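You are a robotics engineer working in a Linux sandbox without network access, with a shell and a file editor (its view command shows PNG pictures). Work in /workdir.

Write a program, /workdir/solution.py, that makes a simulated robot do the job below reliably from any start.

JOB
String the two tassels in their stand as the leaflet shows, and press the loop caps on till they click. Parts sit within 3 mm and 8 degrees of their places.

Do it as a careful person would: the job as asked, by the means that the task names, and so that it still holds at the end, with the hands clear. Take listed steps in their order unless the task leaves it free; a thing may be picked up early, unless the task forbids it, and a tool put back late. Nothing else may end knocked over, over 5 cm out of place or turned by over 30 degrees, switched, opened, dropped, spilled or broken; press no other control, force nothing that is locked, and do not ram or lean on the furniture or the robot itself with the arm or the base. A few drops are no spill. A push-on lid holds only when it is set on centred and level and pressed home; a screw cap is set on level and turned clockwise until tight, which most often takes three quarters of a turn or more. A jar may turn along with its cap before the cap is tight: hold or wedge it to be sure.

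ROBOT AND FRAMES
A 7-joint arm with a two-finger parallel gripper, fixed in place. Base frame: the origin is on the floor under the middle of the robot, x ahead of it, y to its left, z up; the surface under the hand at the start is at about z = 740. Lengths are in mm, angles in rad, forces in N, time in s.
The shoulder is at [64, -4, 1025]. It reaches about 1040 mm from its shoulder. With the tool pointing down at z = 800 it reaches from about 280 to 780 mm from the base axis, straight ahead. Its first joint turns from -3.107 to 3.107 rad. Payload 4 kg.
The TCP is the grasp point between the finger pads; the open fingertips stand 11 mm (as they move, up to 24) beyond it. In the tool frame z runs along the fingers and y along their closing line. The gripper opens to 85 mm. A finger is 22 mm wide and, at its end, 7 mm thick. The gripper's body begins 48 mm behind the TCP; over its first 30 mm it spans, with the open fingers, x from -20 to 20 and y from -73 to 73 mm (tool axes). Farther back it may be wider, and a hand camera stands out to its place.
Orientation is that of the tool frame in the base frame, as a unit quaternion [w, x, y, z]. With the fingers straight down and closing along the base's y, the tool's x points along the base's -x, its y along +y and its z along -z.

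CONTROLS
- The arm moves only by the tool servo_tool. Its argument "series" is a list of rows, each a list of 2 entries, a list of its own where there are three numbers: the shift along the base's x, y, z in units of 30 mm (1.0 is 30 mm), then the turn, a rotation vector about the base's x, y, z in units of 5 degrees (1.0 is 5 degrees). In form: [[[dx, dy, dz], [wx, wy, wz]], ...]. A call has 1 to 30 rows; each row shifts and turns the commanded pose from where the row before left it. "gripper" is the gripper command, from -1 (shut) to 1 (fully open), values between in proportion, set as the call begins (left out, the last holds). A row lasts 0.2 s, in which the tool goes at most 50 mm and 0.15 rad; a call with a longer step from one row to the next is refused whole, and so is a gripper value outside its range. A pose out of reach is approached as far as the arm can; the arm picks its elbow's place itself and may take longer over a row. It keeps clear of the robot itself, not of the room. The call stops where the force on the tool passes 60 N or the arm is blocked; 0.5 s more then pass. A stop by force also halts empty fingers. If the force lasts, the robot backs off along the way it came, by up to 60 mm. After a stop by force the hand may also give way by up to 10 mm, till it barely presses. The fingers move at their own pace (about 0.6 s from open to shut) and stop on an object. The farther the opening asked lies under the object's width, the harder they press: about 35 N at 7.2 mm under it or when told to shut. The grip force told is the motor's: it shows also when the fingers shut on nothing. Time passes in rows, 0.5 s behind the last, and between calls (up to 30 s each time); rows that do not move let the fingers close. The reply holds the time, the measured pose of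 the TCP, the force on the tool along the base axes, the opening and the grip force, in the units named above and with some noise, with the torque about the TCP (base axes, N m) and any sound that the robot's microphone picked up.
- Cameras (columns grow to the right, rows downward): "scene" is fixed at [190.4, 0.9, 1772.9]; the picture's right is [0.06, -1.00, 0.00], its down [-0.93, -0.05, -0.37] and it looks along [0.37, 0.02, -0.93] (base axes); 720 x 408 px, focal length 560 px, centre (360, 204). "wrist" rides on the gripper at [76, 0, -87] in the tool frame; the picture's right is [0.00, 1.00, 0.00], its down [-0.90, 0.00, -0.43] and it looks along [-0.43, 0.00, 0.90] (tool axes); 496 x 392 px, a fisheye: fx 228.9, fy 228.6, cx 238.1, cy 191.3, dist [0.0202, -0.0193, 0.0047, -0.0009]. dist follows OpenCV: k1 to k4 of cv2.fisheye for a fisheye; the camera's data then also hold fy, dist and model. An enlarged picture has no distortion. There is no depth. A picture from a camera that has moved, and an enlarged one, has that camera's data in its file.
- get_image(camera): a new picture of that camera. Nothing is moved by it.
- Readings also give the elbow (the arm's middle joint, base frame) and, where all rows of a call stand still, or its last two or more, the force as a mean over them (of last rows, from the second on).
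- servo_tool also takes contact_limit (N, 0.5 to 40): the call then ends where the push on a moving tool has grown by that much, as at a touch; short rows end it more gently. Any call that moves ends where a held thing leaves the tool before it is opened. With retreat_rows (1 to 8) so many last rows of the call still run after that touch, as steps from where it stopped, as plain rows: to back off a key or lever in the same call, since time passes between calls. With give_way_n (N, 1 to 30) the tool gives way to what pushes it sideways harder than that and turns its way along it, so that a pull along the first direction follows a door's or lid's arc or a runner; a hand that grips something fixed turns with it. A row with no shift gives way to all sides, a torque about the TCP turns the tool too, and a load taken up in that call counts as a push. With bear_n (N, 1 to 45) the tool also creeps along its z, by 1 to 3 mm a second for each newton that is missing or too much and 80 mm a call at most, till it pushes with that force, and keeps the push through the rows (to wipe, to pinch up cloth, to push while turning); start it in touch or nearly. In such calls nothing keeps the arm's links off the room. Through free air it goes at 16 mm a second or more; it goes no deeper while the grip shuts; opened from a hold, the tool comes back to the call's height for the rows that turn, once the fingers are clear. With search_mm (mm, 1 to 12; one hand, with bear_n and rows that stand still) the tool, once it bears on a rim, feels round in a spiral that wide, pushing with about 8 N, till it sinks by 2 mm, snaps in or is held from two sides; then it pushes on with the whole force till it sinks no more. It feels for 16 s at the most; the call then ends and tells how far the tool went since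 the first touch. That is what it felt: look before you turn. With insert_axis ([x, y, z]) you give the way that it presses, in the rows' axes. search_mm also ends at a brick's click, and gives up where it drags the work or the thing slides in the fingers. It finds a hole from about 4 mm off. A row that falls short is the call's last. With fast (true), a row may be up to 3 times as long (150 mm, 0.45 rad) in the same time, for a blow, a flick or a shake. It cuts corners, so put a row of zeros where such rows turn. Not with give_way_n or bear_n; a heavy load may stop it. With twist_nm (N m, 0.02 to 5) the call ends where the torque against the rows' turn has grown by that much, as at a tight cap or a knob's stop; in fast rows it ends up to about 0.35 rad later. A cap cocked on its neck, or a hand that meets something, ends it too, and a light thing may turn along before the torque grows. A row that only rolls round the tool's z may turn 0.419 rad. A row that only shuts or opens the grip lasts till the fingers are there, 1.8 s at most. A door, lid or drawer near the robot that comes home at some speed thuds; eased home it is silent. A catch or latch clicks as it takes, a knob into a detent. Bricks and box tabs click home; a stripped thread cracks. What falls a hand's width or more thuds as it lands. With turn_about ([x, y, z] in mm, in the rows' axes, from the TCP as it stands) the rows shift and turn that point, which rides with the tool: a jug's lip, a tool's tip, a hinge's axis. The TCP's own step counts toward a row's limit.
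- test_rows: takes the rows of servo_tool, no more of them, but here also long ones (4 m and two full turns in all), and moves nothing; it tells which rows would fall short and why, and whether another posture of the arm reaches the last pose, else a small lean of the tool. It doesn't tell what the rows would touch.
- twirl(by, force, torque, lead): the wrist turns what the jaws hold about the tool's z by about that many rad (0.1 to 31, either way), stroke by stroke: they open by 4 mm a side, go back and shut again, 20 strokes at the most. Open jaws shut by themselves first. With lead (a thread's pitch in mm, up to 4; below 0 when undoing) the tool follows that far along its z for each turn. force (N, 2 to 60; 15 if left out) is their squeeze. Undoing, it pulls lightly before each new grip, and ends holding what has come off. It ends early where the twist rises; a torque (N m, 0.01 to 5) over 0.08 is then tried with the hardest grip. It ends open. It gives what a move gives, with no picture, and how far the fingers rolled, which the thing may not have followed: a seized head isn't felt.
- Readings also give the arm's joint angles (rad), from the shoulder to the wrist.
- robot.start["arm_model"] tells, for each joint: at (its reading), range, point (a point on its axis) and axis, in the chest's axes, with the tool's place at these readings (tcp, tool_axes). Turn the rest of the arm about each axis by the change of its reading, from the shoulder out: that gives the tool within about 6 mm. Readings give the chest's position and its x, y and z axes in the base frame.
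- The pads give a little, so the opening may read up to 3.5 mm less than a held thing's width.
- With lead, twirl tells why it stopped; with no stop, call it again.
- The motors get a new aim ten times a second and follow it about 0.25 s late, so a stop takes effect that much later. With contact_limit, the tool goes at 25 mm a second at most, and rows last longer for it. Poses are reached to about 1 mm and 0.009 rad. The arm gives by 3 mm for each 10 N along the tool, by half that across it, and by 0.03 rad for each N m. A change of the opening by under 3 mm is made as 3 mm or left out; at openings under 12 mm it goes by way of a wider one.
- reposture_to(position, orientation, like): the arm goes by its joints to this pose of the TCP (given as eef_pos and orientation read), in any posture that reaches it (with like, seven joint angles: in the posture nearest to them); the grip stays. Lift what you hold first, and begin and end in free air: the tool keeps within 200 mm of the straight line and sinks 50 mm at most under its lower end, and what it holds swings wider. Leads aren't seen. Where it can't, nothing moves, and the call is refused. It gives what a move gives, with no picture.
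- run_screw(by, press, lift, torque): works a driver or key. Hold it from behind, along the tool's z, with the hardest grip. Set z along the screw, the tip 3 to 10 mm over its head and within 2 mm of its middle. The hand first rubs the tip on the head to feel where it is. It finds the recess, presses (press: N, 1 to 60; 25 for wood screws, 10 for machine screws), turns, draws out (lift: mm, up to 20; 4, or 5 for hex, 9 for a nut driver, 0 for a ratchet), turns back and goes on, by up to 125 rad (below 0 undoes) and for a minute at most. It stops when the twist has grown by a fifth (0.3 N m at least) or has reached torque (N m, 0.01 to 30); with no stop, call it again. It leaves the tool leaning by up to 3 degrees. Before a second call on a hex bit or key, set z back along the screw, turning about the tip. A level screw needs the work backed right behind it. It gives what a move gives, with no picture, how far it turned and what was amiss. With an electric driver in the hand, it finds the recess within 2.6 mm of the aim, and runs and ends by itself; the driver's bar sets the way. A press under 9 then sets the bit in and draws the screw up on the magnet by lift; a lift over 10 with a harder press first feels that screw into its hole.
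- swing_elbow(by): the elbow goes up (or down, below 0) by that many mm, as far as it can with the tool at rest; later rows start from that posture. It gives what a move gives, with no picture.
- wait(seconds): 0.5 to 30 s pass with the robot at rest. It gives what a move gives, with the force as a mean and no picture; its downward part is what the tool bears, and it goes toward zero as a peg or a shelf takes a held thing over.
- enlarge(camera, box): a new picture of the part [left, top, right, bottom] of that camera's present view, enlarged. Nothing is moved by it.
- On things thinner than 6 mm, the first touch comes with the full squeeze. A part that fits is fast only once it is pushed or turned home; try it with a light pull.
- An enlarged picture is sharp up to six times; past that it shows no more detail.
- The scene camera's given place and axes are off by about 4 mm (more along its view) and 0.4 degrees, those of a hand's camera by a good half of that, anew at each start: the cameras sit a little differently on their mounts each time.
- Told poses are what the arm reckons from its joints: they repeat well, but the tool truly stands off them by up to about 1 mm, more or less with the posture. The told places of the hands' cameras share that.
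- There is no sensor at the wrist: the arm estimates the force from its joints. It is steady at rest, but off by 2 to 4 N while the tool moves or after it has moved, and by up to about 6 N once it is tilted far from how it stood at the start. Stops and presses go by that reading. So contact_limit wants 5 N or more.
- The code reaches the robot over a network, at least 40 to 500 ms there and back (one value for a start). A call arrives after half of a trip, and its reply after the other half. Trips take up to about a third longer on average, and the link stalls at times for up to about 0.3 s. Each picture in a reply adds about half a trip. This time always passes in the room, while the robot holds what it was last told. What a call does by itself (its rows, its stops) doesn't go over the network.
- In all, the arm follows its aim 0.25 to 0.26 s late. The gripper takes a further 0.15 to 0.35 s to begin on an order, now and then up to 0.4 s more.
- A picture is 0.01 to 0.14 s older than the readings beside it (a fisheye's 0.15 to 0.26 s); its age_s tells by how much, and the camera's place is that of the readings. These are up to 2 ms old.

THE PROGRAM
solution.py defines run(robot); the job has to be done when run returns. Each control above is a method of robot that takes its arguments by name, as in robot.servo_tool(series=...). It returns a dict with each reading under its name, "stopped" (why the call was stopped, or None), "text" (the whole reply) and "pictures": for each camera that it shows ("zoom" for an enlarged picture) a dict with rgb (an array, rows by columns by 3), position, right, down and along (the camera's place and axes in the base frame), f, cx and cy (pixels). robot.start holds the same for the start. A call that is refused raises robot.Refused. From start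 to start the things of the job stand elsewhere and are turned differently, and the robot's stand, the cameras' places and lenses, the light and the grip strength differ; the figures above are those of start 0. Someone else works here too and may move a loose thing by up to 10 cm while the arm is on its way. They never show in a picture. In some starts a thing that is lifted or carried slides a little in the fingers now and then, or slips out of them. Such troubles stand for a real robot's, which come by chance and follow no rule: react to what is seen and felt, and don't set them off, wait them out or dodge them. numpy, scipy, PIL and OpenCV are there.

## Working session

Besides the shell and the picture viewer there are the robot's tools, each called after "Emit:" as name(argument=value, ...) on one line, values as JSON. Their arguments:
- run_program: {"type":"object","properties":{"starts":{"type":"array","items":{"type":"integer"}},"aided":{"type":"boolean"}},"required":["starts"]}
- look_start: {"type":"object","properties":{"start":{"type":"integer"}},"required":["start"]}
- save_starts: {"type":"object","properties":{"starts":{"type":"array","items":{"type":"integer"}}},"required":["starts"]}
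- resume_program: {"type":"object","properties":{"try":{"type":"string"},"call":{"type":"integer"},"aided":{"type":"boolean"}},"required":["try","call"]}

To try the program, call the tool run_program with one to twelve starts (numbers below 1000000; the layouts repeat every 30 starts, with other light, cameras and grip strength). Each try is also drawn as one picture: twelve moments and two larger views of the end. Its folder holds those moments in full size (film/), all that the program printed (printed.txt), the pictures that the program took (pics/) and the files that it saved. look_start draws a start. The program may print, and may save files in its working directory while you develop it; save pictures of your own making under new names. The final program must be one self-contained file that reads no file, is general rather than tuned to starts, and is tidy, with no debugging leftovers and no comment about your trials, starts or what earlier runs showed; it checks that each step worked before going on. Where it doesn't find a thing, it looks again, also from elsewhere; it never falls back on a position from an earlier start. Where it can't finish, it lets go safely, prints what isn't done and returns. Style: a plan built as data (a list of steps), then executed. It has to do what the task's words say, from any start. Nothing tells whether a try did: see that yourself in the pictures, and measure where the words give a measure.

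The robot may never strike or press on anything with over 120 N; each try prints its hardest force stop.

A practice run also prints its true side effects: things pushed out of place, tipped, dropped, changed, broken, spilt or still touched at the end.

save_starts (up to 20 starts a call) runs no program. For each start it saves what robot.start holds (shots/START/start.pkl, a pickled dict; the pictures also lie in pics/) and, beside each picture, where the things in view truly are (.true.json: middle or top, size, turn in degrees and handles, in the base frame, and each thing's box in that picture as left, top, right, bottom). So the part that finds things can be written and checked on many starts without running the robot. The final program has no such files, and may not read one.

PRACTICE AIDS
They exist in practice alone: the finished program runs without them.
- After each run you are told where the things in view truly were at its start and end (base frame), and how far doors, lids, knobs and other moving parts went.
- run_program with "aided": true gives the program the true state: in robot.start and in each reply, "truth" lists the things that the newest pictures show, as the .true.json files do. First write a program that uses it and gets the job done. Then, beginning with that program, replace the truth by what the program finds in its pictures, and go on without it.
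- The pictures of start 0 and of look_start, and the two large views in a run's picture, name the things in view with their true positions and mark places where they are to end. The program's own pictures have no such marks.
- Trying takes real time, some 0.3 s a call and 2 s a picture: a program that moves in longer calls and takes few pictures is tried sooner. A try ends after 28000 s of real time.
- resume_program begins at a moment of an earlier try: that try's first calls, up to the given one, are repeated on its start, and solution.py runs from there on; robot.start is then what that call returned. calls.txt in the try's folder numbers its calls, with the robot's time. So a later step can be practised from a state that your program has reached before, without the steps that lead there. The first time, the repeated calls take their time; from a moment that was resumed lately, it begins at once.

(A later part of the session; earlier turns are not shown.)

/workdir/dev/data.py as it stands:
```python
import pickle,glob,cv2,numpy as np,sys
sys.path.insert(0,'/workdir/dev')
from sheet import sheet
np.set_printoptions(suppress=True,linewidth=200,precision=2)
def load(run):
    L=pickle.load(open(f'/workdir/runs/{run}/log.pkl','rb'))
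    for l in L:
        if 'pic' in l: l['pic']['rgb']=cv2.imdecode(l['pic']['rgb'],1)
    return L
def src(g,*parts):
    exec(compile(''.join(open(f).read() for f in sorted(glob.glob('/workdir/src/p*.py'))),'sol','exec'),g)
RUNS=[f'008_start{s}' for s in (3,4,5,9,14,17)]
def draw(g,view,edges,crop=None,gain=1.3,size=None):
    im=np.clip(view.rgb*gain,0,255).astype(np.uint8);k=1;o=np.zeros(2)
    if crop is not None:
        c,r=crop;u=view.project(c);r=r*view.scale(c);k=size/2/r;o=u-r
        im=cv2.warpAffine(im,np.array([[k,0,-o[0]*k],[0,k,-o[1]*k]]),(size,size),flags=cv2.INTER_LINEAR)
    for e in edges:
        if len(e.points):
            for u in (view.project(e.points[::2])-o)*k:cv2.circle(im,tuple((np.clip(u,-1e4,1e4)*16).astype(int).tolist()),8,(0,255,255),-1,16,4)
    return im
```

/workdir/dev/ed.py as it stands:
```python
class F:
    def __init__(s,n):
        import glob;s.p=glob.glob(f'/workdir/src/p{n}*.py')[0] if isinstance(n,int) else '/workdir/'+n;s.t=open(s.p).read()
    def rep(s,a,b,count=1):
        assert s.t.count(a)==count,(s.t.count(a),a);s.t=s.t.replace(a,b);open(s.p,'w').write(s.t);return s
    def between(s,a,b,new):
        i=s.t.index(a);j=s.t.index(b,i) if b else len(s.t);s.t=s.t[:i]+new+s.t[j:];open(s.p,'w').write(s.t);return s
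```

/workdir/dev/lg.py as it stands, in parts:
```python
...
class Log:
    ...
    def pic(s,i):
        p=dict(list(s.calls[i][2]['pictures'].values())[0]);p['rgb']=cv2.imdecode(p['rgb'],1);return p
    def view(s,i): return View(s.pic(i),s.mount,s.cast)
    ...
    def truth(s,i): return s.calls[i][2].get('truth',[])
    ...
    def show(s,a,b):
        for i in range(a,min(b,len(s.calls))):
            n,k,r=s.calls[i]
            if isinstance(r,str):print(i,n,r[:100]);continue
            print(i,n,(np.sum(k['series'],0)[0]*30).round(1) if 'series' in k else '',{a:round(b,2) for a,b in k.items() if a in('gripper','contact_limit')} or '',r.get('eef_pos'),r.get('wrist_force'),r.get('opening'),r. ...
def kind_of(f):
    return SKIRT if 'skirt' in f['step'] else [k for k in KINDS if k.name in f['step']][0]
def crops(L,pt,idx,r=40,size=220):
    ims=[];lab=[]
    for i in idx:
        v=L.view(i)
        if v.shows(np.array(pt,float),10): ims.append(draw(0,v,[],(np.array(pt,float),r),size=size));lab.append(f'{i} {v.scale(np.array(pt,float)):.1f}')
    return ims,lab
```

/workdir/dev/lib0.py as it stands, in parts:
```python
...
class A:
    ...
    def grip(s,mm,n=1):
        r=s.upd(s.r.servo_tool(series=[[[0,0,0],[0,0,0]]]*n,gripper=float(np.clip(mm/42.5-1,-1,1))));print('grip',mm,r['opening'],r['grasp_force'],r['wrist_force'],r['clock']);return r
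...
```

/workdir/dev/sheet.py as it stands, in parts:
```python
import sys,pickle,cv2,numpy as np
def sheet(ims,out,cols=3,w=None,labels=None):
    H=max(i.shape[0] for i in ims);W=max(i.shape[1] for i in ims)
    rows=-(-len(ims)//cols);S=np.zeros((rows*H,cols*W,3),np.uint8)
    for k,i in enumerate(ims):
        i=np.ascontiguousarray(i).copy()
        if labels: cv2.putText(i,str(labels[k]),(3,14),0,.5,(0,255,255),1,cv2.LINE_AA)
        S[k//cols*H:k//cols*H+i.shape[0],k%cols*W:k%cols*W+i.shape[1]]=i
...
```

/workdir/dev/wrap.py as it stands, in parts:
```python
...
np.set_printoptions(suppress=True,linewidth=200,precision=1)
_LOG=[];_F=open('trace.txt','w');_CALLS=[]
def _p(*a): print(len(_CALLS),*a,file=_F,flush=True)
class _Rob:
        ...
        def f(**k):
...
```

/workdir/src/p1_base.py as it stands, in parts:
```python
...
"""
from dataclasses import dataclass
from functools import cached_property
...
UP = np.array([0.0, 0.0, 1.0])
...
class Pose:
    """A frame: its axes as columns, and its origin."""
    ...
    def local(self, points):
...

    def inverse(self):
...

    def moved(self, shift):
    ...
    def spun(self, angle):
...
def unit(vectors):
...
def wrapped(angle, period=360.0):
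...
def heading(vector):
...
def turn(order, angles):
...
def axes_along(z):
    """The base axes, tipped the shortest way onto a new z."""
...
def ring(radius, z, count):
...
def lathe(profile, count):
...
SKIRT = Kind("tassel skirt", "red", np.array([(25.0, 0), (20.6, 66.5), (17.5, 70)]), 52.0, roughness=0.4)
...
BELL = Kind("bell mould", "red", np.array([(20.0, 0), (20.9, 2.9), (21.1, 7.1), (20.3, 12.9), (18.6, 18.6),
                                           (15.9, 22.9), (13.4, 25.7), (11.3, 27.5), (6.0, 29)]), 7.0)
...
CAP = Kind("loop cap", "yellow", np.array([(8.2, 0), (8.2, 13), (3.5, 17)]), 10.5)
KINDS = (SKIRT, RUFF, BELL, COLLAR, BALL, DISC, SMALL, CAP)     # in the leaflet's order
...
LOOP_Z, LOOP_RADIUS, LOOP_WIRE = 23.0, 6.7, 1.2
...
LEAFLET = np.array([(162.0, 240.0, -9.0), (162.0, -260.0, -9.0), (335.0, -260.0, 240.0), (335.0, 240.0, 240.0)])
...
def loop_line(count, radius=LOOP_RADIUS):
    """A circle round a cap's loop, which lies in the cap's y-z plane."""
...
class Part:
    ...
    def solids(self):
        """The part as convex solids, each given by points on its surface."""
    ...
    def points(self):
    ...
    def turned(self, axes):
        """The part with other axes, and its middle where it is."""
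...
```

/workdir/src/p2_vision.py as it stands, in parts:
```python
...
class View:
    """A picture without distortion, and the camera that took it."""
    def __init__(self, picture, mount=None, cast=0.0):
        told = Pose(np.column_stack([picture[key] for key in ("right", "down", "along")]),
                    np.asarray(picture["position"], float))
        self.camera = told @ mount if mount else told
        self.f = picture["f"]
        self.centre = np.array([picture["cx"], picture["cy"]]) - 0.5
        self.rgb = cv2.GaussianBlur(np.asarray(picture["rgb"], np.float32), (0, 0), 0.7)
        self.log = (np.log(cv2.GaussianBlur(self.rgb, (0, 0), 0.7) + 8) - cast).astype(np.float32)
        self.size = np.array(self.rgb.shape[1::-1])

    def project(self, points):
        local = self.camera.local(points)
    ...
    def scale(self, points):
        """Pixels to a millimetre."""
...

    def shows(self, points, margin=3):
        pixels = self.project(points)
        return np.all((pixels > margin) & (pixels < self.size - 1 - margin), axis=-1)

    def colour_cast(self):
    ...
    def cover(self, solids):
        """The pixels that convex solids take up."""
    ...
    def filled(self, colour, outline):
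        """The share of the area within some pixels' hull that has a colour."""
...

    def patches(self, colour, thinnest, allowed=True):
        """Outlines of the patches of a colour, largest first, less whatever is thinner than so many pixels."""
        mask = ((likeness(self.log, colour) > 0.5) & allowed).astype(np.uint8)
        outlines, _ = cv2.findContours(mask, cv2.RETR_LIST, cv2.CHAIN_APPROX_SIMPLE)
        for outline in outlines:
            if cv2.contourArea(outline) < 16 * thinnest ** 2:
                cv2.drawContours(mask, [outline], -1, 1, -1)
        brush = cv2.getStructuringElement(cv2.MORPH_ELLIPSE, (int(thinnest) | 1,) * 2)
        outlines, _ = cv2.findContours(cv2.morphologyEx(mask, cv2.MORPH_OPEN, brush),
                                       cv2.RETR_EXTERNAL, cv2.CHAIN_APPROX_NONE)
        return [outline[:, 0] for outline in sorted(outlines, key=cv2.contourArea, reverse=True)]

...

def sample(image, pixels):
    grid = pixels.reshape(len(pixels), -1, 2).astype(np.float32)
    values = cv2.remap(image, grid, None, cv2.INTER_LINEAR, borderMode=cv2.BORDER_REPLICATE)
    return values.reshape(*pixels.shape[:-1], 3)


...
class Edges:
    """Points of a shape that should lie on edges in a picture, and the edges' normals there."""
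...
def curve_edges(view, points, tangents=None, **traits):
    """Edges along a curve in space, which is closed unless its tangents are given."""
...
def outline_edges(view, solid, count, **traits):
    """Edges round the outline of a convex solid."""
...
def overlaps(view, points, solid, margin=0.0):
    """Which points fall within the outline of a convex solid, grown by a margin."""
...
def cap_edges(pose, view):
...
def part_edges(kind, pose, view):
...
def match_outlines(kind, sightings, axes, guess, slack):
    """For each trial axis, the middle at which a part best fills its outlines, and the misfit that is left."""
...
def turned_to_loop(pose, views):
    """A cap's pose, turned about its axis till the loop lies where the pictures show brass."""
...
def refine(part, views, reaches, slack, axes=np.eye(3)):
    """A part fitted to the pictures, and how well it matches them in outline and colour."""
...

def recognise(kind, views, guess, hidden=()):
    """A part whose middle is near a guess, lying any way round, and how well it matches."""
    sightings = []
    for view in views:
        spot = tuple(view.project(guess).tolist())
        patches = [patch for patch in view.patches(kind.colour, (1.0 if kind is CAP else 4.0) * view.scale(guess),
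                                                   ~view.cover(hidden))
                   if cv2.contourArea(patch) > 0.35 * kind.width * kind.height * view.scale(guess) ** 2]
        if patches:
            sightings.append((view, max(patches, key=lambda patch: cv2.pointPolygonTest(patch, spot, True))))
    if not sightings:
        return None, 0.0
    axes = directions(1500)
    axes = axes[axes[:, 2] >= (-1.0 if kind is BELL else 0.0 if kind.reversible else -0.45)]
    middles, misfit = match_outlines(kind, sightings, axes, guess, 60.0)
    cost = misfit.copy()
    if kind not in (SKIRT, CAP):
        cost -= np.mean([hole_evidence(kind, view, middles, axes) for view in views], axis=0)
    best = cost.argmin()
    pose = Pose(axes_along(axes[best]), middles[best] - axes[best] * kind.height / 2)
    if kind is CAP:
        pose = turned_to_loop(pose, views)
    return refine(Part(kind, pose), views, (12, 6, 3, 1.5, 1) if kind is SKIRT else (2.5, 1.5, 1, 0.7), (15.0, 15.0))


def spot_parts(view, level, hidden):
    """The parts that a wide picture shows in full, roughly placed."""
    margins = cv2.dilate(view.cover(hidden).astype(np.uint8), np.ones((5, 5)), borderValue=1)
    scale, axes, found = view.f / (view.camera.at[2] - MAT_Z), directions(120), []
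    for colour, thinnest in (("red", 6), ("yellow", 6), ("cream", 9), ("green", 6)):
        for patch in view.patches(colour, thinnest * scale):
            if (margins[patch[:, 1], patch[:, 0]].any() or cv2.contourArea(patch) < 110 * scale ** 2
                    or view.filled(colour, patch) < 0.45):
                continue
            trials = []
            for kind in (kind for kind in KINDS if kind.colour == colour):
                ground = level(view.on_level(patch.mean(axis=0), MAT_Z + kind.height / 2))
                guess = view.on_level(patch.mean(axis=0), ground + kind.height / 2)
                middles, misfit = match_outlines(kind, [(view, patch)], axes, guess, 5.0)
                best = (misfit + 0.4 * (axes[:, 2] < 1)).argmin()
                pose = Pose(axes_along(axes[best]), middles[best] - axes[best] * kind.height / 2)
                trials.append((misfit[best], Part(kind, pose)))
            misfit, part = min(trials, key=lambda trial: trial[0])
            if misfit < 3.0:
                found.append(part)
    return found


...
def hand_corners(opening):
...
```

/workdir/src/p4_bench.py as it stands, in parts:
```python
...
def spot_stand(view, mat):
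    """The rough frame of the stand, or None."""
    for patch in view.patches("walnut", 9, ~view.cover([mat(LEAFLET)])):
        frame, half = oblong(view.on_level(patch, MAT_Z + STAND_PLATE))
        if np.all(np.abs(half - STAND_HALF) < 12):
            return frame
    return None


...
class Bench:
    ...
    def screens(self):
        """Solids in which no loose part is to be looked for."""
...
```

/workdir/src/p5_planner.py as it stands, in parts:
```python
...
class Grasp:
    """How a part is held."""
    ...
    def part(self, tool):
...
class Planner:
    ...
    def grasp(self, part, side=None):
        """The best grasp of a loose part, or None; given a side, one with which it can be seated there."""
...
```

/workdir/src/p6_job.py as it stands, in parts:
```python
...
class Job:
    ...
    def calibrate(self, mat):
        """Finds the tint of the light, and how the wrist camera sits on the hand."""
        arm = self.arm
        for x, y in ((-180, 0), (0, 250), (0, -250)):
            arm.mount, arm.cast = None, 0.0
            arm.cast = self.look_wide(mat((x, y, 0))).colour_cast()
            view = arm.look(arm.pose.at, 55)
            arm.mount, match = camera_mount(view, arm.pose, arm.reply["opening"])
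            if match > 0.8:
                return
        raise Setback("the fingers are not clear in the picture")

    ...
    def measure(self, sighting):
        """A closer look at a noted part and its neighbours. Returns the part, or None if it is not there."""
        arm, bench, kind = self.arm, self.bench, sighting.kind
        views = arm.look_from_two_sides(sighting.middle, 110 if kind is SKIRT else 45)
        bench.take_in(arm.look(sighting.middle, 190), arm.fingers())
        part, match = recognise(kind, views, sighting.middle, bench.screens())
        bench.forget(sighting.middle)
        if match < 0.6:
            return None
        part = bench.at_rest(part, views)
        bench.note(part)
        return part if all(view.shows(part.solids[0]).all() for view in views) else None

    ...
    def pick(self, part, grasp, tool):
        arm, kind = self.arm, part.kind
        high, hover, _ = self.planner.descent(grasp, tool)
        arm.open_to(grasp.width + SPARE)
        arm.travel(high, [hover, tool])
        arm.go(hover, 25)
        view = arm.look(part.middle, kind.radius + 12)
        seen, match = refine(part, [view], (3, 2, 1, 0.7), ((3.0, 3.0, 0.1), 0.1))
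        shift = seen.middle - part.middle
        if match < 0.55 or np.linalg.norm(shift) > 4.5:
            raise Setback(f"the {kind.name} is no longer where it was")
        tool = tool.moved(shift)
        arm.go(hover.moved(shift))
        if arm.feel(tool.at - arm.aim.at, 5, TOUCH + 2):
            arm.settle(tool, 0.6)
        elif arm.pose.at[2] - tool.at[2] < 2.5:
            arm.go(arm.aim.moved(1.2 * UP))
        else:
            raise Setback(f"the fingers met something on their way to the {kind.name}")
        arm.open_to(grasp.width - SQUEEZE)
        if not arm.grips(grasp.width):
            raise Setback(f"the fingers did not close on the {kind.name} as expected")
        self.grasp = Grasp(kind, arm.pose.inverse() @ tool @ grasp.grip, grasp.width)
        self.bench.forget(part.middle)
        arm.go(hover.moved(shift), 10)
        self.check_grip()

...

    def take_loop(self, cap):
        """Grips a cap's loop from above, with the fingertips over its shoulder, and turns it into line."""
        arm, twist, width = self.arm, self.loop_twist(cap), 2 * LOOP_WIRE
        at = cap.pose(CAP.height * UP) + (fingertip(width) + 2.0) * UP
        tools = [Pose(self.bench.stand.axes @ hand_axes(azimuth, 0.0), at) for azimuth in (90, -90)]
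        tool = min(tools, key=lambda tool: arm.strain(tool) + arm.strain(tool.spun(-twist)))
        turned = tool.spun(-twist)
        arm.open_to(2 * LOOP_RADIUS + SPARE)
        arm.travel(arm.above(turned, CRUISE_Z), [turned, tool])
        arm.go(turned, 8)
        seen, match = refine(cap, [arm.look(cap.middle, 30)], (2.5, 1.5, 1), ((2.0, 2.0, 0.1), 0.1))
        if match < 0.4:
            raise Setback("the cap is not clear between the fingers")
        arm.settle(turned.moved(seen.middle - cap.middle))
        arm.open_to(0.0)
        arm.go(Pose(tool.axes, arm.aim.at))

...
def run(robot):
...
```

```bash
cd /workdir/dev; python -c "
from lg import *
ims=[];lab=[]
def add(run,call,name,k,which=0,key='pose',r=35):
    L=Log(run);f=[f for f in L.fits if f['call']==call and name in f['st']][which]
    for i in f['views']:
        v=L.view(i);p=Pose(*f[key]);ims.append(draw(0,v,part_edges(k,p,v),(p(k.middle),r),size=300));lab.append(f'{run[4:]} {i}')
add('012_start6',791,'look_at_held',CAP)
add('012_start10',125,'look_at_held',SKIRT,r=80)
add('012_start10',125,'look_at_held',SKIRT,key='out',r=80)
add('012_start15',908,'inspect',CAP,key='out',r=22)
sheet(ims,'/workdir/a.png',5,1500,lab)
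L=Log('012_start7');L.show(886,892);L.show(943,950)
L=Log('012_start12');L.show(931,935)
L=Log('012_start10');L.show(112,119)
print([round(f['match'],2) for f in L.fits if f['call']==125])
"
```

```text
886 enlarge   None None None None  
887 servo_tool [-0.3  0.6  0. ]  [585.1, -221.9, 809.8] [0.0, -0.7, 1.4] 28.8 0.0  
888 servo_tool [  0.   0. -33.] {'contact_limit': 8.0} [585.4, -221.8, 776.1] [-0.1, -0.7, 1.9] 28.8 0.0  
889 servo_tool [0. 0. 0.]  [585.5, -221.8, 776.3] [-0.2, -0.6, 1.8] 28.8 0.1  
890 servo_tool [0. 0. 0.] {'gripper': -0.9} [585.5, -221.8, 776.3] [-0.4, -0.4, 1.8] 16.8 30.6  
891 servo_tool [ 0.  0. 33.]  [585.5, -221.4, 810.2] [1.7, -0.3, -1.1] 7.2 2.7  
943 enlarge   None None None None  
944 wait   [240.7, -517.9, 976.4] [2.2, 2.6, -0.7] 16.8 30.3  
945 servo_tool [ 0.   0.  67.3]  [240.7, -517.3, 1044.5] [1.6, 1.6, -2.0] 16.8 30.9  
946 test_rows [ 56.5  24.7 -89.8]  None None None None  
947 servo_tool [27.5 77.4  0. ]  [268.0, -440.4, 1044.4] [1.4, -1.5, -1.3] 16.8 31.1  
948 servo_tool [  0.   -0.  -71.7]  [268.3, -441.8, 1000.6] [2.5, 0.1, -0.7] 16.8 30.7  
949 wait   [268.2, -441.8, 1000.8] [2.4, 0.2, -0.8] 16.8 30.5  
931 servo_tool [  0.   0. -33.] {'contact_limit': 8.0} [655.7, 349.4, 776.5] [-1.3, -1.6, 1.7] 28.8 0.0  
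932 servo_tool [0. 0. 0.]  [655.8, 349.9, 777.1] [-1.0, -1.5, 1.4] 28.8 0.1  
933 servo_tool [0. 0. 0.] {'gripper': -0.9} [655.8, 349.9, 777.2] [-1.0, -1.3, 2.0] 16.8 30.6  
934 servo_tool [ 0.  0. 33.]  [655.4, 350.1, 810.2] [-0.5, -0.3, 1.1] 7.2 2.2  
112 servo_tool [0. 0. 0.]  [604.2, -454.6, 808.0] [-0.5, 0.3, 0.1] 55.2 0.0  
113 servo_tool [0. 0. 0.] {'gripper': -0.27} [604.2, -454.4, 807.8] [-0.4, 0.9, 0.3] 44.0 34.8  
114 servo_tool [ 0.   0.  49.6]  [604.0, -453.7, 857.4] [-1.3, 0.1, -2.8] 40.0 35.3  
115 test_rows [-91.6 269.4 -30.8]  None None None None  
116 servo_tool [-162.4  283.1   36. ]  [441.8, -170.6, 893.5] [-2.5, 0.1, -2.2] 40.0 34.5  
117 servo_tool [ 0.  -0.  -6.5]  [441.6, -171.1, 886.9] [-1.2, -0.8, -1.7] 40.0 34.2  
118 wait   [441.5, -170.9, 886.8] [-1.6, -0.6, -1.3] 40.0 35.1  
[np.float64(0.53), np.float64(0.52), np.float64(0.9)]
```

View /workdir/a.png

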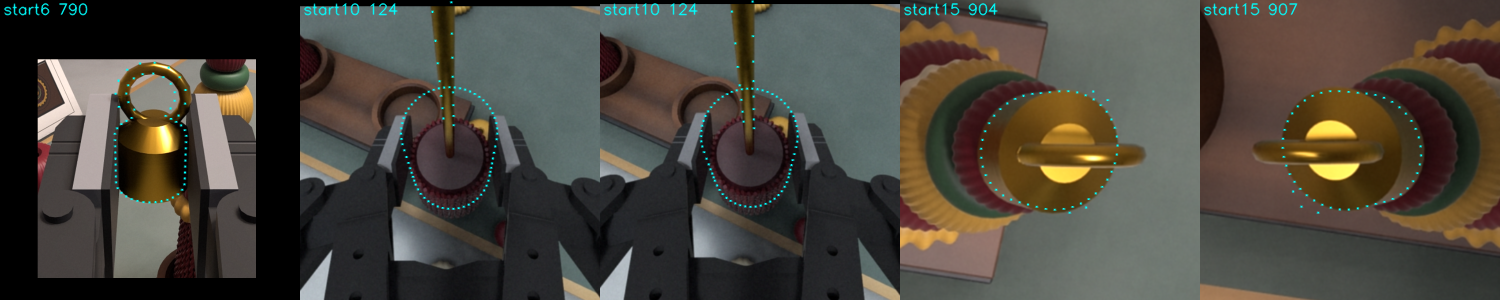

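```bash
cd /workdir/dev; cat > mk.py <<'E'
# collects samples (held / measure / inspect) from aided logs into samples.pkl
from lg import *
import os
P='/workdir/dev/samples.pkl'
S=pickle.load(open(P,'rb')) if os.path.exists(P) else []
done={s['run'] for s in S}
for d in sorted(glob.glob('/workdir/runs/*/trace.txt')):
    run=d.split('/')[-2]
    if run in done or run<'010' or not os.path.exists(d.replace('trace.txt','log.pkl')): continue
    L=Log(run);seen=set()
    for f in L.fits:
        what=[w for w in('look_at_held','measure','inspect','take_loop','pick') if w in f['st']]
        if not what or (what[0],f['call']) in seen: continue
        seen.add((what[0],f['call']));k=kind_of(f);p=Pose(*f['pose'])
        T=[t for t in L.truth(f['views'][-1]) if t['name']==k.name]
        if not L.truth(f['views'][-1]): continue
        c=p(UP*(92 if k is SKIRT else k.height/2))
        t=min(T,key=lambda t:np.linalg.norm(t['centre']-c)) if T else None
        tool=L.tool(f['views'][-1]-1)
        S.append(dict(run=run,what=what[0],call=f['call'],kind=k.name,pose=f['pose'],match=f['match'],truth=t,tool=(tool.axes,tool.at),opening=L.calls[f['views'][-1]-1][2]['opening'],
          pics=[list(L.calls[i][2]['pictures'].values())[0] for i in f['views']],mount=L.S['mount'],cast=L.cast))
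pickle.dump(S,open(P,'wb'));print(len(S))
E
python mk.py; cat >> lg.py <<'E'
def samples(what,kind=None):
    for s in pickle.load(open('/workdir/dev/samples.pkl','rb')):
        if s['what']==what and (kind is None or s['kind']==kind.name):
            s['k']=[k for k in KINDS if k.name==s['kind']][0];s['pose']=Pose(*s['pose']);s['tool']=Pose(*s['tool'])
            s['views']=[View(dict(p,rgb=cv2.imdecode(p['rgb'],1)),Pose(*s['mount']),s['cast']) for p in s['pics']];s['id']=f"{s['run']}:{s['call']}"
            yield s
def err(part,t):
    k=part.kind;return part.pose(UP*(92 if k is SKIRT else 15.8 if k is CAP else k.height/2))-t['centre']
E
python -c "
from lg import *
ims=[];lab=[]
for s in samples('look_at_held',CAP):
    v=s['views'][0];p=s['pose']
    if s['id'] in('012_start6:803','012_start6:815','012_start6:827','012_start6:840'):continue
    ims.append(draw(0,v,[],(p(UP*14),22),size=200));lab.append(f\"{s['match']:.2f} {v.filled('yellow',v.project(Part(CAP,p).solids[0])):.2f}\")
sheet(ims[:30],'/workdir/a.png',10,1500,lab)
"
```

```text
1370
```

View /workdir/a.png

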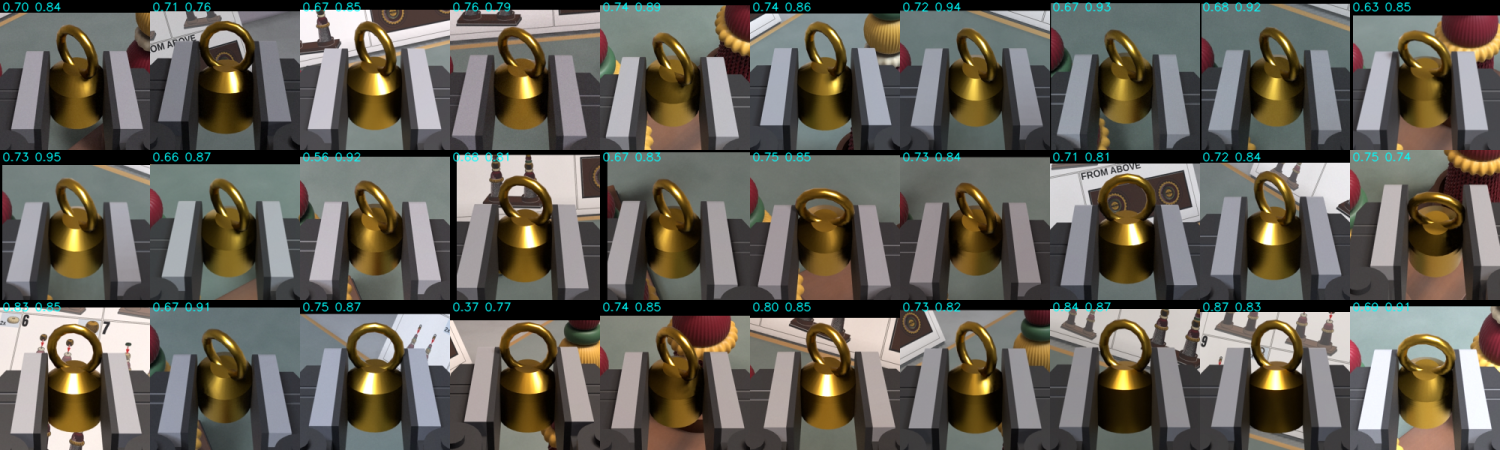

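```bash
cd /workdir/dev; cat > e1.py <<'E'
from ed import F
F(2).rep('''next edge

    def where(self, keep):
        return Edges(self.points[keep], self.normals[keep], self.colour, self.roughness, self.room)
''','''next edge
    faint: bool = False         # faint edges guide a fit, but don't count in its match

    def where(self, keep):
        return replace(self, points=self.points[keep], normals=self.normals[keep])
''').rep('''    return [curve_edges(view, rim, room=0.45),
            curve_edges(view, near, room=0.8).where(overlaps(view, near, rim)),
            curve_edges(view, far, room=0.5).where(overlaps(view, far, near))]
''','''    return [curve_edges(view, rim, room=0.45, faint=True),
            curve_edges(view, near, room=0.8, faint=True).where(overlaps(view, near, rim)),
            curve_edges(view, far, room=0.5, faint=True).where(overlaps(view, far, near))]
''').between("def cap_edges","def part_edges",'''def cap_edges(pose, view):
    """The outline of a cap's body, its shoulder, and both flanks of its loop."""
    body, wire, eye = pose(lathe(CAP.profile, 60)), pose(loop_line(30)), pose.local(view.camera.at)
    outline, shoulder = outline_edges(view, body, 90, colour=CAP.colour), ring(*CAP.profile[1], 40)
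    edges = [outline.where(pose.local(outline.points)[:, 2] < CAP.height - 1),
             curve_edges(view, pose(shoulder), room=1.5, faint=True).where(shoulder[:, :2] @ unit(eye)[:2] > 2)]
    tangents = np.roll(wire, -1, axis=0) - np.roll(wire, 1, axis=0)
    sideways = unit(np.cross(tangents, wire - view.camera.at))
    for side in (1, -1):
        flank = curve_edges(view, wire + side * LOOP_WIRE * sideways, side * tangents, room=2.0)
        on_body = overlaps(view, flank.points, body, 0.5)
        edges += [replace(flank, colour=CAP.colour).where(~on_body), flank.where(on_body & (eye[2] > CAP.height))]
    return edges


''').rep("the share of the first edges that match","the share of the edges that match").rep("for rank, edges in enumerate(edges_of(pose, view)):","for edges in edges_of(pose, view):").rep("np.full(len(gaps), rank == 0)","np.full(len(gaps), edges.faint)").rep("(gaps, clarity, noise, first)","(gaps, clarity, noise, faint)").rep(
"match = np.sum(first * clarity * (np.abs(gaps - slopes @ step) < 2 * noise + 0.15)) / max(first.sum(), 1)","match = np.average(clarity * (np.abs(gaps - slopes @ step) < 2 * noise + 0.15), weights=1.001 - faint)").between("def turned_to_loop","def refine","").rep('''def recognise(kind''','''def refine_any_roll(part, views, *options):
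    """As refine, for a part whose turn about its own axis is not known; only a cap's loop shows that."""
    rolls = range(0, 180, 15) if part.kind is CAP else [0]
    return best_match(refine(Part(part.kind, part.pose.spun(roll)), views, *options) for roll in rolls)


def recognise(kind''').rep('''    axes = axes[axes[:, 2] >= (-1.0 if kind is BELL else 0.0 if kind.reversible else -0.45)]
''','''    axes = axes[axes[:, 2] >= (-0.45 if kind is SKIRT else 0.0 if kind.reversible else -1.0)]
''').rep('''    best = cost.argmin()
    pose = Pose(axes_along(axes[best]), middles[best] - axes[best] * kind.height / 2)
    if kind is CAP:
        pose = turned_to_loop(pose, views)
    return refine(Part(kind, pose), views, (12, 6, 3, 1.5, 1) if kind is SKIRT else (2.5, 1.5, 1, 0.7), (15.0, 15.0))
''','''    trials = []
    for _ in range(4 if kind is CAP else 1):
        best = cost.argmin()
        trials.append(Part.along(kind, middles[best], axes[best]))
        cost[axes @ axes[best] > 0.9] = np.inf
    reaches = (12, 6, 3, 1.5, 1) if kind is SKIRT else (2.5, 1.5, 1, 0.7)
    return best_match(refine_any_roll(part, views, reaches, (15.0, 15.0)) for part in trials)
''').rep('''                pose = Pose(axes_along(axes[best]), middles[best] - axes[best] * kind.height / 2)
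                trials.append((misfit[best], Part(kind, pose)))
''','''                trials.append((misfit[best], Part.along(kind, middles[best], axes[best])))
''').rep('''    middles, misfit = match_outlines(kind, sightings, axes, guess, 60.0)
    cost = misfit.copy()
''','''    middles, cost = match_outlines(kind, sightings, axes, guess, 60.0)
''').rep('''    seen, match = max(trials, key=lambda trial: trial[1])
''','''    seen, match = best_match(trials)
''').rep('''    return pose, match

''','''    return pose, match


def best_match(fits):
    return max(fits, key=lambda result: result[1])

''')
F(1).rep("import dataclass","import dataclass, replace").rep('''    pose: Pose

    @property''','''    pose: Pose

    @staticmethod
    def along(kind, middle, axis):
        return Part(kind, Pose(axes_along(axis), middle - axis * kind.height / 2))

    @property''')
F(4).rep('''        pose = rested.pose.moved(-gap * UP)
        if part.kind is CAP:
            pose = turned_to_loop(pose, views)
''','').rep("refine(Part(part.kind, pose), views,","refine(Part(part.kind, rested.pose.moved(-gap * UP)), views,").rep("abs(part.tilt - 90) < 35","abs(part.tilt - 90) < 10")
F(6).rep('''        if kind is CAP:
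            seat = Part(CAP, turned_to_loop(seat.pose, views))
        part, match = refine(seat''','''        part, match = refine_any_roll(seat''').rep("max(trials, key=lambda trial: trial[1])","best_match(trials)")
E
python e1.py; cat > t6.py <<'E'
from lg import *
import time
R=[]
for s in samples('inspect',CAP):
    t=s['truth'];there=t is not None and np.linalg.norm(err(Part(CAP,s['pose']),t))<8
    p,m=refine_any_roll(Part(CAP,Pose(np.eye(3),s['pose'].at)),s['views'],(4,2.5,1.5,1),(3.0,(1.,1.,15.)))
    R.append((there,m,wrapped(heading(p.pose.axes[:,1])-t['yaw'],180) if there else 0,*(err(p,t) if there else np.zeros(3))))
R=np.array(R);T=R[R[:,0]>0]
print('inspect',len(T),'match',np.percentile(T[:,1],[0,5,50]),'absent',np.sort(R[R[:,0]==0,1])[-3:],'twist',np.percentile(abs(T[:,2]),[50,90,100]),T[:,3:].mean(0),T[:,3:].std(0))
R=[]
for s in samples('measure',CAP):
    t=s['truth'];t0=time.time();p,m=recognise(CAP,s['views'],np.array(t['centre']))
    R.append((m,p.tilt-t['tilt'],*err(p,t),time.time()-t0))
    if abs(R[-1][1])>6 or m<.7 or t['tilt']>100: print(s['id'],t['tilt'],np.array(R[-1]))
R=np.array(R);print(len(R),R.mean(0),R.std(0))
E
python t6.py
```

```text
inspect 84 match [0.59 0.65 0.73] absent [0.08 0.08 0.08] twist [0.82 1.59 7.67] [-0.18 -0.11  0.12] [0.53 0.46 0.53]
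010_start0:816 90 [ 0.91 -6.04 -1.38  1.94 -1.03  1.33]
012_start13:917 143 [ 0.82 -0.12  0.36  0.56  0.59  1.23]
012_start13:980 143 [0.83 0.02 0.44 0.54 1.39 1.2 ]
012_start13:1055 143 [0.7  0.78 0.17 0.46 2.88 1.19]
012_start13:1132 143 [0.83 0.13 0.46 0.64 1.53 1.19]
012_start13:1207 143 [0.82 0.05 0.63 0.77 1.93 1.15]
012_start13:1282 143 [0.82 0.31 0.64 0.68 1.78 1.15]
012_start13:1357 143 [0.8  0.3  0.35 0.69 1.32 1.19]
012_start13:1434 143 [ 0.84 -0.08  0.7   0.84  0.68  1.13]
012_start7:921 108 [ 0.96  0.92 -0.52 -0.88 -0.19  1.25]
42 [ 0.9   0.14 -0.    0.21  0.71  1.22] [0.07 1.85 0.8  0.91 1.06 0.04]
```

```bash
cd /workdir/dev; cat > e1.py <<'E'
from ed import F
F(2).rep('''def spot_parts(''','''def find_held(expected, view, tool):
    """A part between the fingers, where it may have slid or swung, and how well it matches."""
    def fitted(x, z, swing):
        trial = expected.turned(tool.axes @ turn("Y", swing) @ tool.axes.T @ expected.pose.axes)
        return refine(Part(trial.kind, trial.pose.moved(tool.axes @ (x, 0.0, z))), [view], (4, 2.5, 1.5, 1, 0.7),
                      ((3.0, 1.0, 3.0), (1.5, 6.0, 1.5)), tool.axes)

    fits = [fitted(0, 0, 0)]
    if fits[0][1] < 0.7:
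        others = [fitted(*slide) for slide in product((-14, -7, 0, 7), (-7, 0, 7, 14), (-20, 0, 20))]
        others += [recognise(expected.kind, [view], expected.middle)] * expected.kind.reversible
        fits += [(part, match - 0.1) for part, match in others]
    return best_match(fits)


def spot_parts(''')
F(6).between("        expected = self.grasp.part(arm.pose)","        if match < 0.5:",'''        part, match = find_held(self.grasp.part(arm.pose), view, arm.pose)
''')
E
python e1.py; cat > t7.py <<'E'
from lg import *
import time,collections
rng=np.random.default_rng(int(sys.argv[2]) if len(sys.argv)>2 else 0);R=collections.defaultdict(list);amp=float(sys.argv[1])
for n,s in enumerate(samples('look_at_held')):
    if s['id'] in('012_start6:803','012_start6:815','012_start6:827','012_start6:840','012_start10:137') or s['truth'] is None:continue
    if amp and n%3: continue
    k,t,tool=s['k'],s['truth'],s['tool'];e=Part(k,s['pose'])
    d=rng.uniform(0.2,1)*amp*(18 if k is SKIRT else 9)*unit(UP+0.5*rng.normal()*tool.axes[:,0]);sw=amp*rng.normal()*10
    e=e.turned(tool.axes@turn('Y',sw)@tool.axes.T@e.pose.axes);e=Part(k,e.pose.moved(d))
    t0=time.time();p,m=find_held(e,s['views'][0],tool);E=err(p,t)
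    R[k.name].append((m,abs(p.tilt-min(t['tilt'],180-t['tilt'])),np.hypot(*E[:2]),abs(E[2]),time.time()-t0))
    if R[k.name][-1][2]>2.2 or R[k.name][-1][1]>7: print(s['id'],k.name,np.array(R[k.name][-1]),round(np.linalg.norm(d)),round(sw))
for k,r in R.items(): r=np.array(r);print(k,len(r),'minmatch',r[:,0].min().round(2),'med',np.median(r,0),'max',r.max(0)[1:])
E
python t7.py 0 > o1 & python t7.py 1; wait; echo; cat o1
```

```text
Shell command timed out.
Tool interaction exceeded 880.0 seconds.
```

```bash

```

```text
(no output)
```

```bash
cd /workdir/dev; pkill -f t7.py; free -m | head -2; ls -la samples.pkl; df -h /workdir | tail -1; du -sh ../runs; cat o1; grep -c find_held ../src/p2* ../src/p6*
```

```text
               total        used        free      shared  buff/cache   available
Mem:            3984         278        3803          13          53        3706
-rw-r--r-- 1 agent agent 569544385 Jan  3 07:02 samples.pkl
/dev/vda        252G  4.6G   77G   6% /
2.7G	../runs
../src/p2_vision.py:1
../src/p6_job.py:1
```

```bash
cd /workdir/dev; export OMP_NUM_THREADS=1 OPENBLAS_NUM_THREADS=1; mkdir -p smp; rm samples.pkl; cat > e1.py <<'E'
from ed import F
F('dev/mk.py').between("P='/workdir","for d in","done={f.split('/')[-1].split(':')[0] for f in glob.glob('/workdir/dev/smp/*')}\n").rep("S.append(dict(","pickle.dump(dict(").rep("cast=L.cast))","cast=L.cast),open(f\"/workdir/dev/smp/{run}:{f['call']}:{what[0]}:{k.name}\",'wb'))").rep("pickle.dump(S,open(P,'wb'));print(len(S))","")
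F('dev/lg.py').rep("for s in pickle.load(open('/workdir/dev/samples.pkl','rb')):","for s in (pickle.load(open(f,'rb')) for f in sorted(glob.glob(f'/workdir/dev/smp/*:{what}:{kind.name if kind else \"*\"}'))):")
F('dev/data.py').rep("import pickle,glob","import os;os.environ['OMP_NUM_THREADS']=os.environ['OPENBLAS_NUM_THREADS']='1'\nimport pickle,glob")
E
python e1.py; timeout 200 python mk.py; ls smp | wc -l; timeout 300 python -u t7.py 0
```

```text
1370
010_start3:622 ball mould [ 0.67 27.77  0.39  5.4   1.23] 0 0
012_start13:842 loop cap [0.79 0.55 2.49 2.31 0.03] 0 0
012_start15:879 loop cap [0.77 0.88 2.62 2.29 0.03] 0 0
012_start17:782 loop cap [ 0.55 18.38  1.85  6.11  1.93] 0 0
tassel skirt 40 minmatch 0.73 med [0.93 0.32 0.88 0.79 0.02] max [0.9  1.72 2.43 0.81]
ruff 38 minmatch 0.88 med [1.   0.48 0.58 0.58 0.03] max [1.55 1.4  2.77 0.03]
bell mould 38 minmatch 0.73 med [0.84 0.34 0.52 0.42 0.02] max [2.11 1.33 1.5  0.03]
collar 38 minmatch 0.65 med [0.83 0.56 0.59 0.89 0.03] max [4.53 1.43 2.59 1.38]
ball mould 38 minmatch 0.64 med [0.78 0.46 0.57 0.48 0.03] max [27.77  1.33  5.4   1.23]
disc bead 38 minmatch 0.69 med [0.82 0.43 0.47 1.78 0.03] max [1.62 1.16 3.   1.24]
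small bead 37 minmatch 0.71 med [0.8  0.33 0.65 1.2  0.03] max [0.94 1.54 2.82 0.03]
loop cap 31 minmatch 0.55 med [0.78 0.55 0.98 0.52 0.03] max [18.38  2.62  6.11  2.25]
```

```bash
cd /workdir/dev; timeout 100 python -c "
from lg import *
ims=[];lab=[]
for s in samples('look_at_held'):
    if s['id'] in('010_start3:622','012_start13:842','012_start17:782'):
        k,v=s['k'],s['views'][0];e=Part(k,s['pose']);p,m=find_held(e,v,s['tool'])
        print(s['id'],s['truth']['tilt'],e.tilt,p.tilt,err(e,s['truth']),err(p,s['truth']))
        for q in (e,p): ims.append(draw(0,v,part_edges(k,q.pose,v),(e.pose(UP*13),22),size=250));lab.append(s['id'][4:])
sheet(ims,'/workdir/a.png',6,1500,lab)
"; grep -A6 '^612' ../runs/010_start3/trace.txt | cut -c1-150
```

```text
010_start3:622 179 0.4710846161682795 28.765001116853824 [-0.82 -0.36  0.15] [-0.33 -0.21 -5.4 ]
012_start13:842 1 0.4126777543711975 1.5478836312385598 [ 0.94 -0.18 -1.11] [-0.01 -2.49  2.31]
012_start17:782 0 0.38615651965807735 18.379202810309078 [ 1.69  0.51 -0.15] [-1.58  0.96  6.11]
612   pick open 31.6 shift [ 0.4 -0.7  0. ] m 1.0
622   look_at_held slid [-1.4 -0.4  2.3] turned [-68.2   0.4  88.3] err [-0.5 -0.  -2.5] tilt 179 yaw -15.0 m 0.65
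622   locate_stem [ -0.3 -65.5 203.5] m 0.99
626   line_up [ 0.3  0.2 64.4] hand [-3.9 37.4 -0.1] j [-0.1  0.2 -0.   2.1  0.   0.2 -0. ] F [-1.4, 0.1, 1.2] m 1.0
627   lower [-0.3  0.4 50.9] F [-0.4, 0.6, 1.3] m 0.0
628   lower [-0.6  0.2  0.9] F [-0.6, 0.3, 1.4] m 0.0
639   inspect ok [-0.9 -0.1  0.6] tilt 3.9 twist -4.6 err [-1.  -0.4  0.6] tilt 180 yaw -13.0 m 0.91
```

View /workdir/a.png

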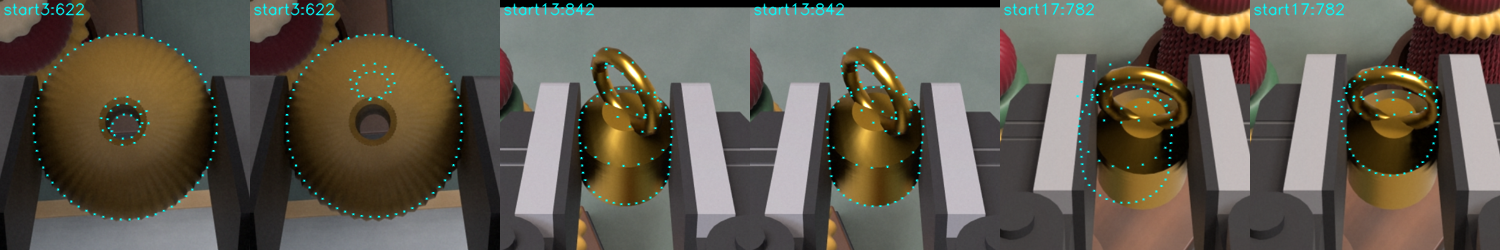

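```bash
cd /workdir/dev; cat > e1.py <<'E'
from ed import F
F(1).rep("from dataclasses","from copy import copy\nfrom dataclasses")
F(2).rep('''        self.size = np.array(self.rgb.shape[1::-1])
''','''        self.size = np.array(self.rgb.shape[1::-1])
        self.blind = np.pad(np.zeros(self.size[::-1] - 6, bool), 3, constant_values=True)
''').rep('''    def shows(self, points, margin=3):
        pixels = self.project(points)
        return np.all((pixels > margin) & (pixels < self.size - 1 - margin), axis=-1)
''','''    def shows(self, points):
        columns, rows = np.clip(self.project(points), 0, self.size - 1).astype(int).T
        return ~self.blind[rows, columns]

    def without(self, solids):
        """The same view, but blind where some convex solids show."""
        view = copy(self)
        view.blind = self.blind | grown(self.cover(solids), 2)
        return view
''').rep("def patches(self, colour, thinnest, allowed=True)","def patches(self, colour, thinnest)").rep("> 0.5) & allowed)","> 0.5) & ~self.blind)").rep('''def sample(image''','''def grown(mask, pixels):
    return cv2.dilate(mask.astype(np.uint8), np.ones((2 * pixels + 1,) * 2)) > 0


def sample(image''').rep("def recognise(kind, views, guess, hidden=()):","def recognise(kind, views, guess):").rep('''view.scale(guess),
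                                                   ~view.cover(hidden))
''','''view.scale(guess))
''').rep("margins = cv2.dilate(view.cover(hidden).astype(np.uint8), np.ones((5, 5)), borderValue=1)","margins = grown(view.blind | view.cover(hidden), 2)").between("def find_held","def spot_parts",'''def find_held(expected, view, tool, opening):
    """A part between the fingers, where it may have slid or swung, and how well it matches."""
    kind, clear = expected.kind, view.without(tool(hand_corners(opening)[:2]))

    def fitted(part, slide, swing):
        return refine(part, [clear], (4, 2.5, 1.5, 1, 0.7), ((slide, 0.5, slide), (1.5, swing, 1.5)), tool.axes)

    part, match = fitted(expected, 1.0, 3.0)
    if match > 0.8:
        return part, match
    if kind in (SKIRT, CAP):
        swung = [expected.turned(tool.axes @ turn("Y", swing) @ tool.axes.T @ expected.pose.axes) for swing in (-20, 0, 20)]
        trials = [Part(kind, trial.pose.moved(tool.axes @ (x, 0.0, z)))
                  for trial, x, z in product(swung, (-14, -7, 0, 7), (-7, 0, 7, 14))]
    else:
        trials = [expected, recognise(kind, [view], expected.middle)[0] or expected]
    other, other_match = best_match(fitted(trial, 3.0, 6.0) for trial in trials)
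    return (other, other_match) if other_match > match + 0.08 else (part, match)


''')
F(4).rep('view.patches("walnut", 9, ~view.cover([mat(LEAFLET)]))','view.without([mat(LEAFLET)]).patches("walnut", 9)')
F(6).rep("view, arm.pose)\n        if match < 0.5","view, arm.pose, arm.reply[\"opening\"])\n        if match < 0.5").rep("recognise(kind, views, sighting.middle, bench.screens())","recognise(kind, [view.without(bench.screens()) for view in views], sighting.middle)").rep('''        self.grasp = Grasp(kind, arm.pose.inverse() @ tool @ grasp.grip, grasp.width)
''','''        self.grasp = replace(grasp, grip=grasp.grip.moved(arm.pose.local(tool.at) * [1, 0, 1]))
''')
F('dev/t7.py').rep("find_held(e,s['views'][0],tool)","find_held(e,s['views'][0],tool,s['opening'])").rep("e=Part(k,s['pose'])","e=Part(k,s['pose'].moved(-tool.axes[:,1]*tool.local(s['pose'](k.waist*UP))[1]))")
F('dev/lg.py').rep("v.shows(np.array(pt,float),10)","v.shows(np.array(pt,float))")
E
python e1.py;  timeout 200 python -u t7.py 0; timeout 300 python -u t7.py 1
```

```text
012_start15:879 loop cap [0.79 0.71 2.64 2.35 1.06] 0 0
012_start17:782 loop cap [0.69 0.53 2.23 1.82 1.01] 0 0
tassel skirt 40 minmatch 0.85 med [0.92 0.42 1.06 0.54 0.01] max [1.08 2.06 3.62 0.56]
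ruff 38 minmatch 0.85 med [1.   0.51 0.64 0.36 0.02] max [1.42 1.44 1.09 0.03]
bell mould 38 minmatch 0.89 med [0.97 0.33 0.52 0.42 0.02] max [2.16 1.34 1.16 0.02]
collar 38 minmatch 0.65 med [0.97 0.49 0.52 0.51 0.03] max [4.51 1.42 1.08 0.11]
ball mould 38 minmatch 0.67 med [0.86 0.35 0.59 0.48 0.02] max [5.45 1.28 3.88 0.1 ]
disc bead 38 minmatch 0.69 med [0.85 0.4  0.48 1.7  0.02] max [1.65 1.16 2.81 0.1 ]
small bead 37 minmatch 0.87 med [0.94 0.41 0.67 1.07 0.02] max [0.93 1.49 2.62 0.03]
loop cap 31 minmatch 0.69 med [0.81 0.43 0.79 0.48 0.02] max [3.98 2.64 2.35 1.17]
010_start0:470 collar [1.   9.25 0.54 3.85 0.03] 6 -7
010_start1:128 tassel skirt [0.89 1.32 2.43 5.03 0.01] 6 -3
010_start1:754 small bead [0.94 8.33 1.56 4.1  0.02] 9 2
010_start3:729 disc bead [ 0.98 11.34  0.82  2.57  0.03] 4 15
010_start5:815 loop cap [0.81 1.72 2.51 1.14 0.02] 5 18
010_start9:393 collar [ 0.82 40.55  2.01 26.95  0.1 ] 7 2
011_start1:70 tassel skirt [0.91 2.23 3.3  5.7  0.01] 7 10
011_start1:855 small bead [ 0.97 15.23  1.07  1.18  0.02] 4 9
012_start12:320 bell mould [ 0.94 21.18  2.88  3.12  0.02] 6 12
012_start13:308 bell mould [0.97 8.02 0.51 0.4  0.02] 7 0
012_start13:452 collar [ 0.88 46.02  1.2  24.65  0.1 ] 8 -1
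012_start13:598 disc bead [ 0.8  10.43  0.6   2.4   0.09] 5 5
012_start14:460 collar [0.99 8.1  0.67 3.25 0.03] 3 9
012_start15:380 collar [0.98 9.66 0.7  4.75 0.03] 6 14
012_start15:530 ball mould [ 0.74 12.61  0.69  2.06  0.09] 6 -19
012_start15:682 small bead [0.84 7.13 0.41 3.01 0.02] 9 -1
012_start16:491 ball mould [ 0.88 18.8   0.37  3.71  0.09] 9 -5
012_start16:74 tassel skirt [0.93 2.09 4.38 3.31 0.55] 5 23
012_start18:438 collar [ 0.91 51.5   2.14 27.63  0.1 ] 5 -12
012_start18:743 small bead [ 0.95 13.91  0.38  1.84  0.02] 8 -3
012_start6:370 collar [ 0.94 44.46  0.69 21.48  0.11] 8 -9
012_start6:528 ball mould [ 0.71 14.3   0.83  1.19  0.09] 7 -7
012_start6:681 small bead [ 0.86 36.72  0.71  1.01  0.02] 8 23
012_start7:126 tassel skirt [0.87 2.93 4.65 7.63 0.01] 9 8
012_start7:452 collar [ 0.89 47.28  1.78 28.13  0.11] 8 10
012_start8:474 ball mould [ 0.82 21.47  0.34  0.58  0.02] 5 7
012_start8:625 disc bead [ 0.89 11.67  0.59  3.1   0.02] 6 6
tassel skirt 15 minmatch 0.87 med [0.93 0.73 1.99 1.66 0.55] max [2.93 4.65 7.63 0.61]
bell mould 11 minmatch 0.92 med [0.95 3.35 0.52 0.53 0.02] max [21.18  2.88  3.12  0.02]
collar 15 minmatch 0.64 med [0.97 8.1  0.7  4.71 0.03] max [51.5   2.14 28.13  0.11]
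disc bead 11 minmatch 0.77 med [0.89 1.58 0.6  2.57 0.02] max [11.67  0.87  3.1   0.1 ]
small bead 11 minmatch 0.84 med [0.94 0.49 0.71 1.84 0.02] max [36.72  1.56  4.1   0.02]
ruff 12 minmatch 0.75 med [1.   0.67 0.51 1.88 0.1 ] max [5.8  1.39 3.01 0.1 ]
ball mould 12 minmatch 0.66 med [0.85 2.51 0.71 0.87 0.09] max [21.47  1.34  3.71  0.1 ]
loop cap 12 minmatch 0.79 med [0.85 0.7  1.63 1.12 1.01] max [1.92 2.51 4.19 1.09]
```

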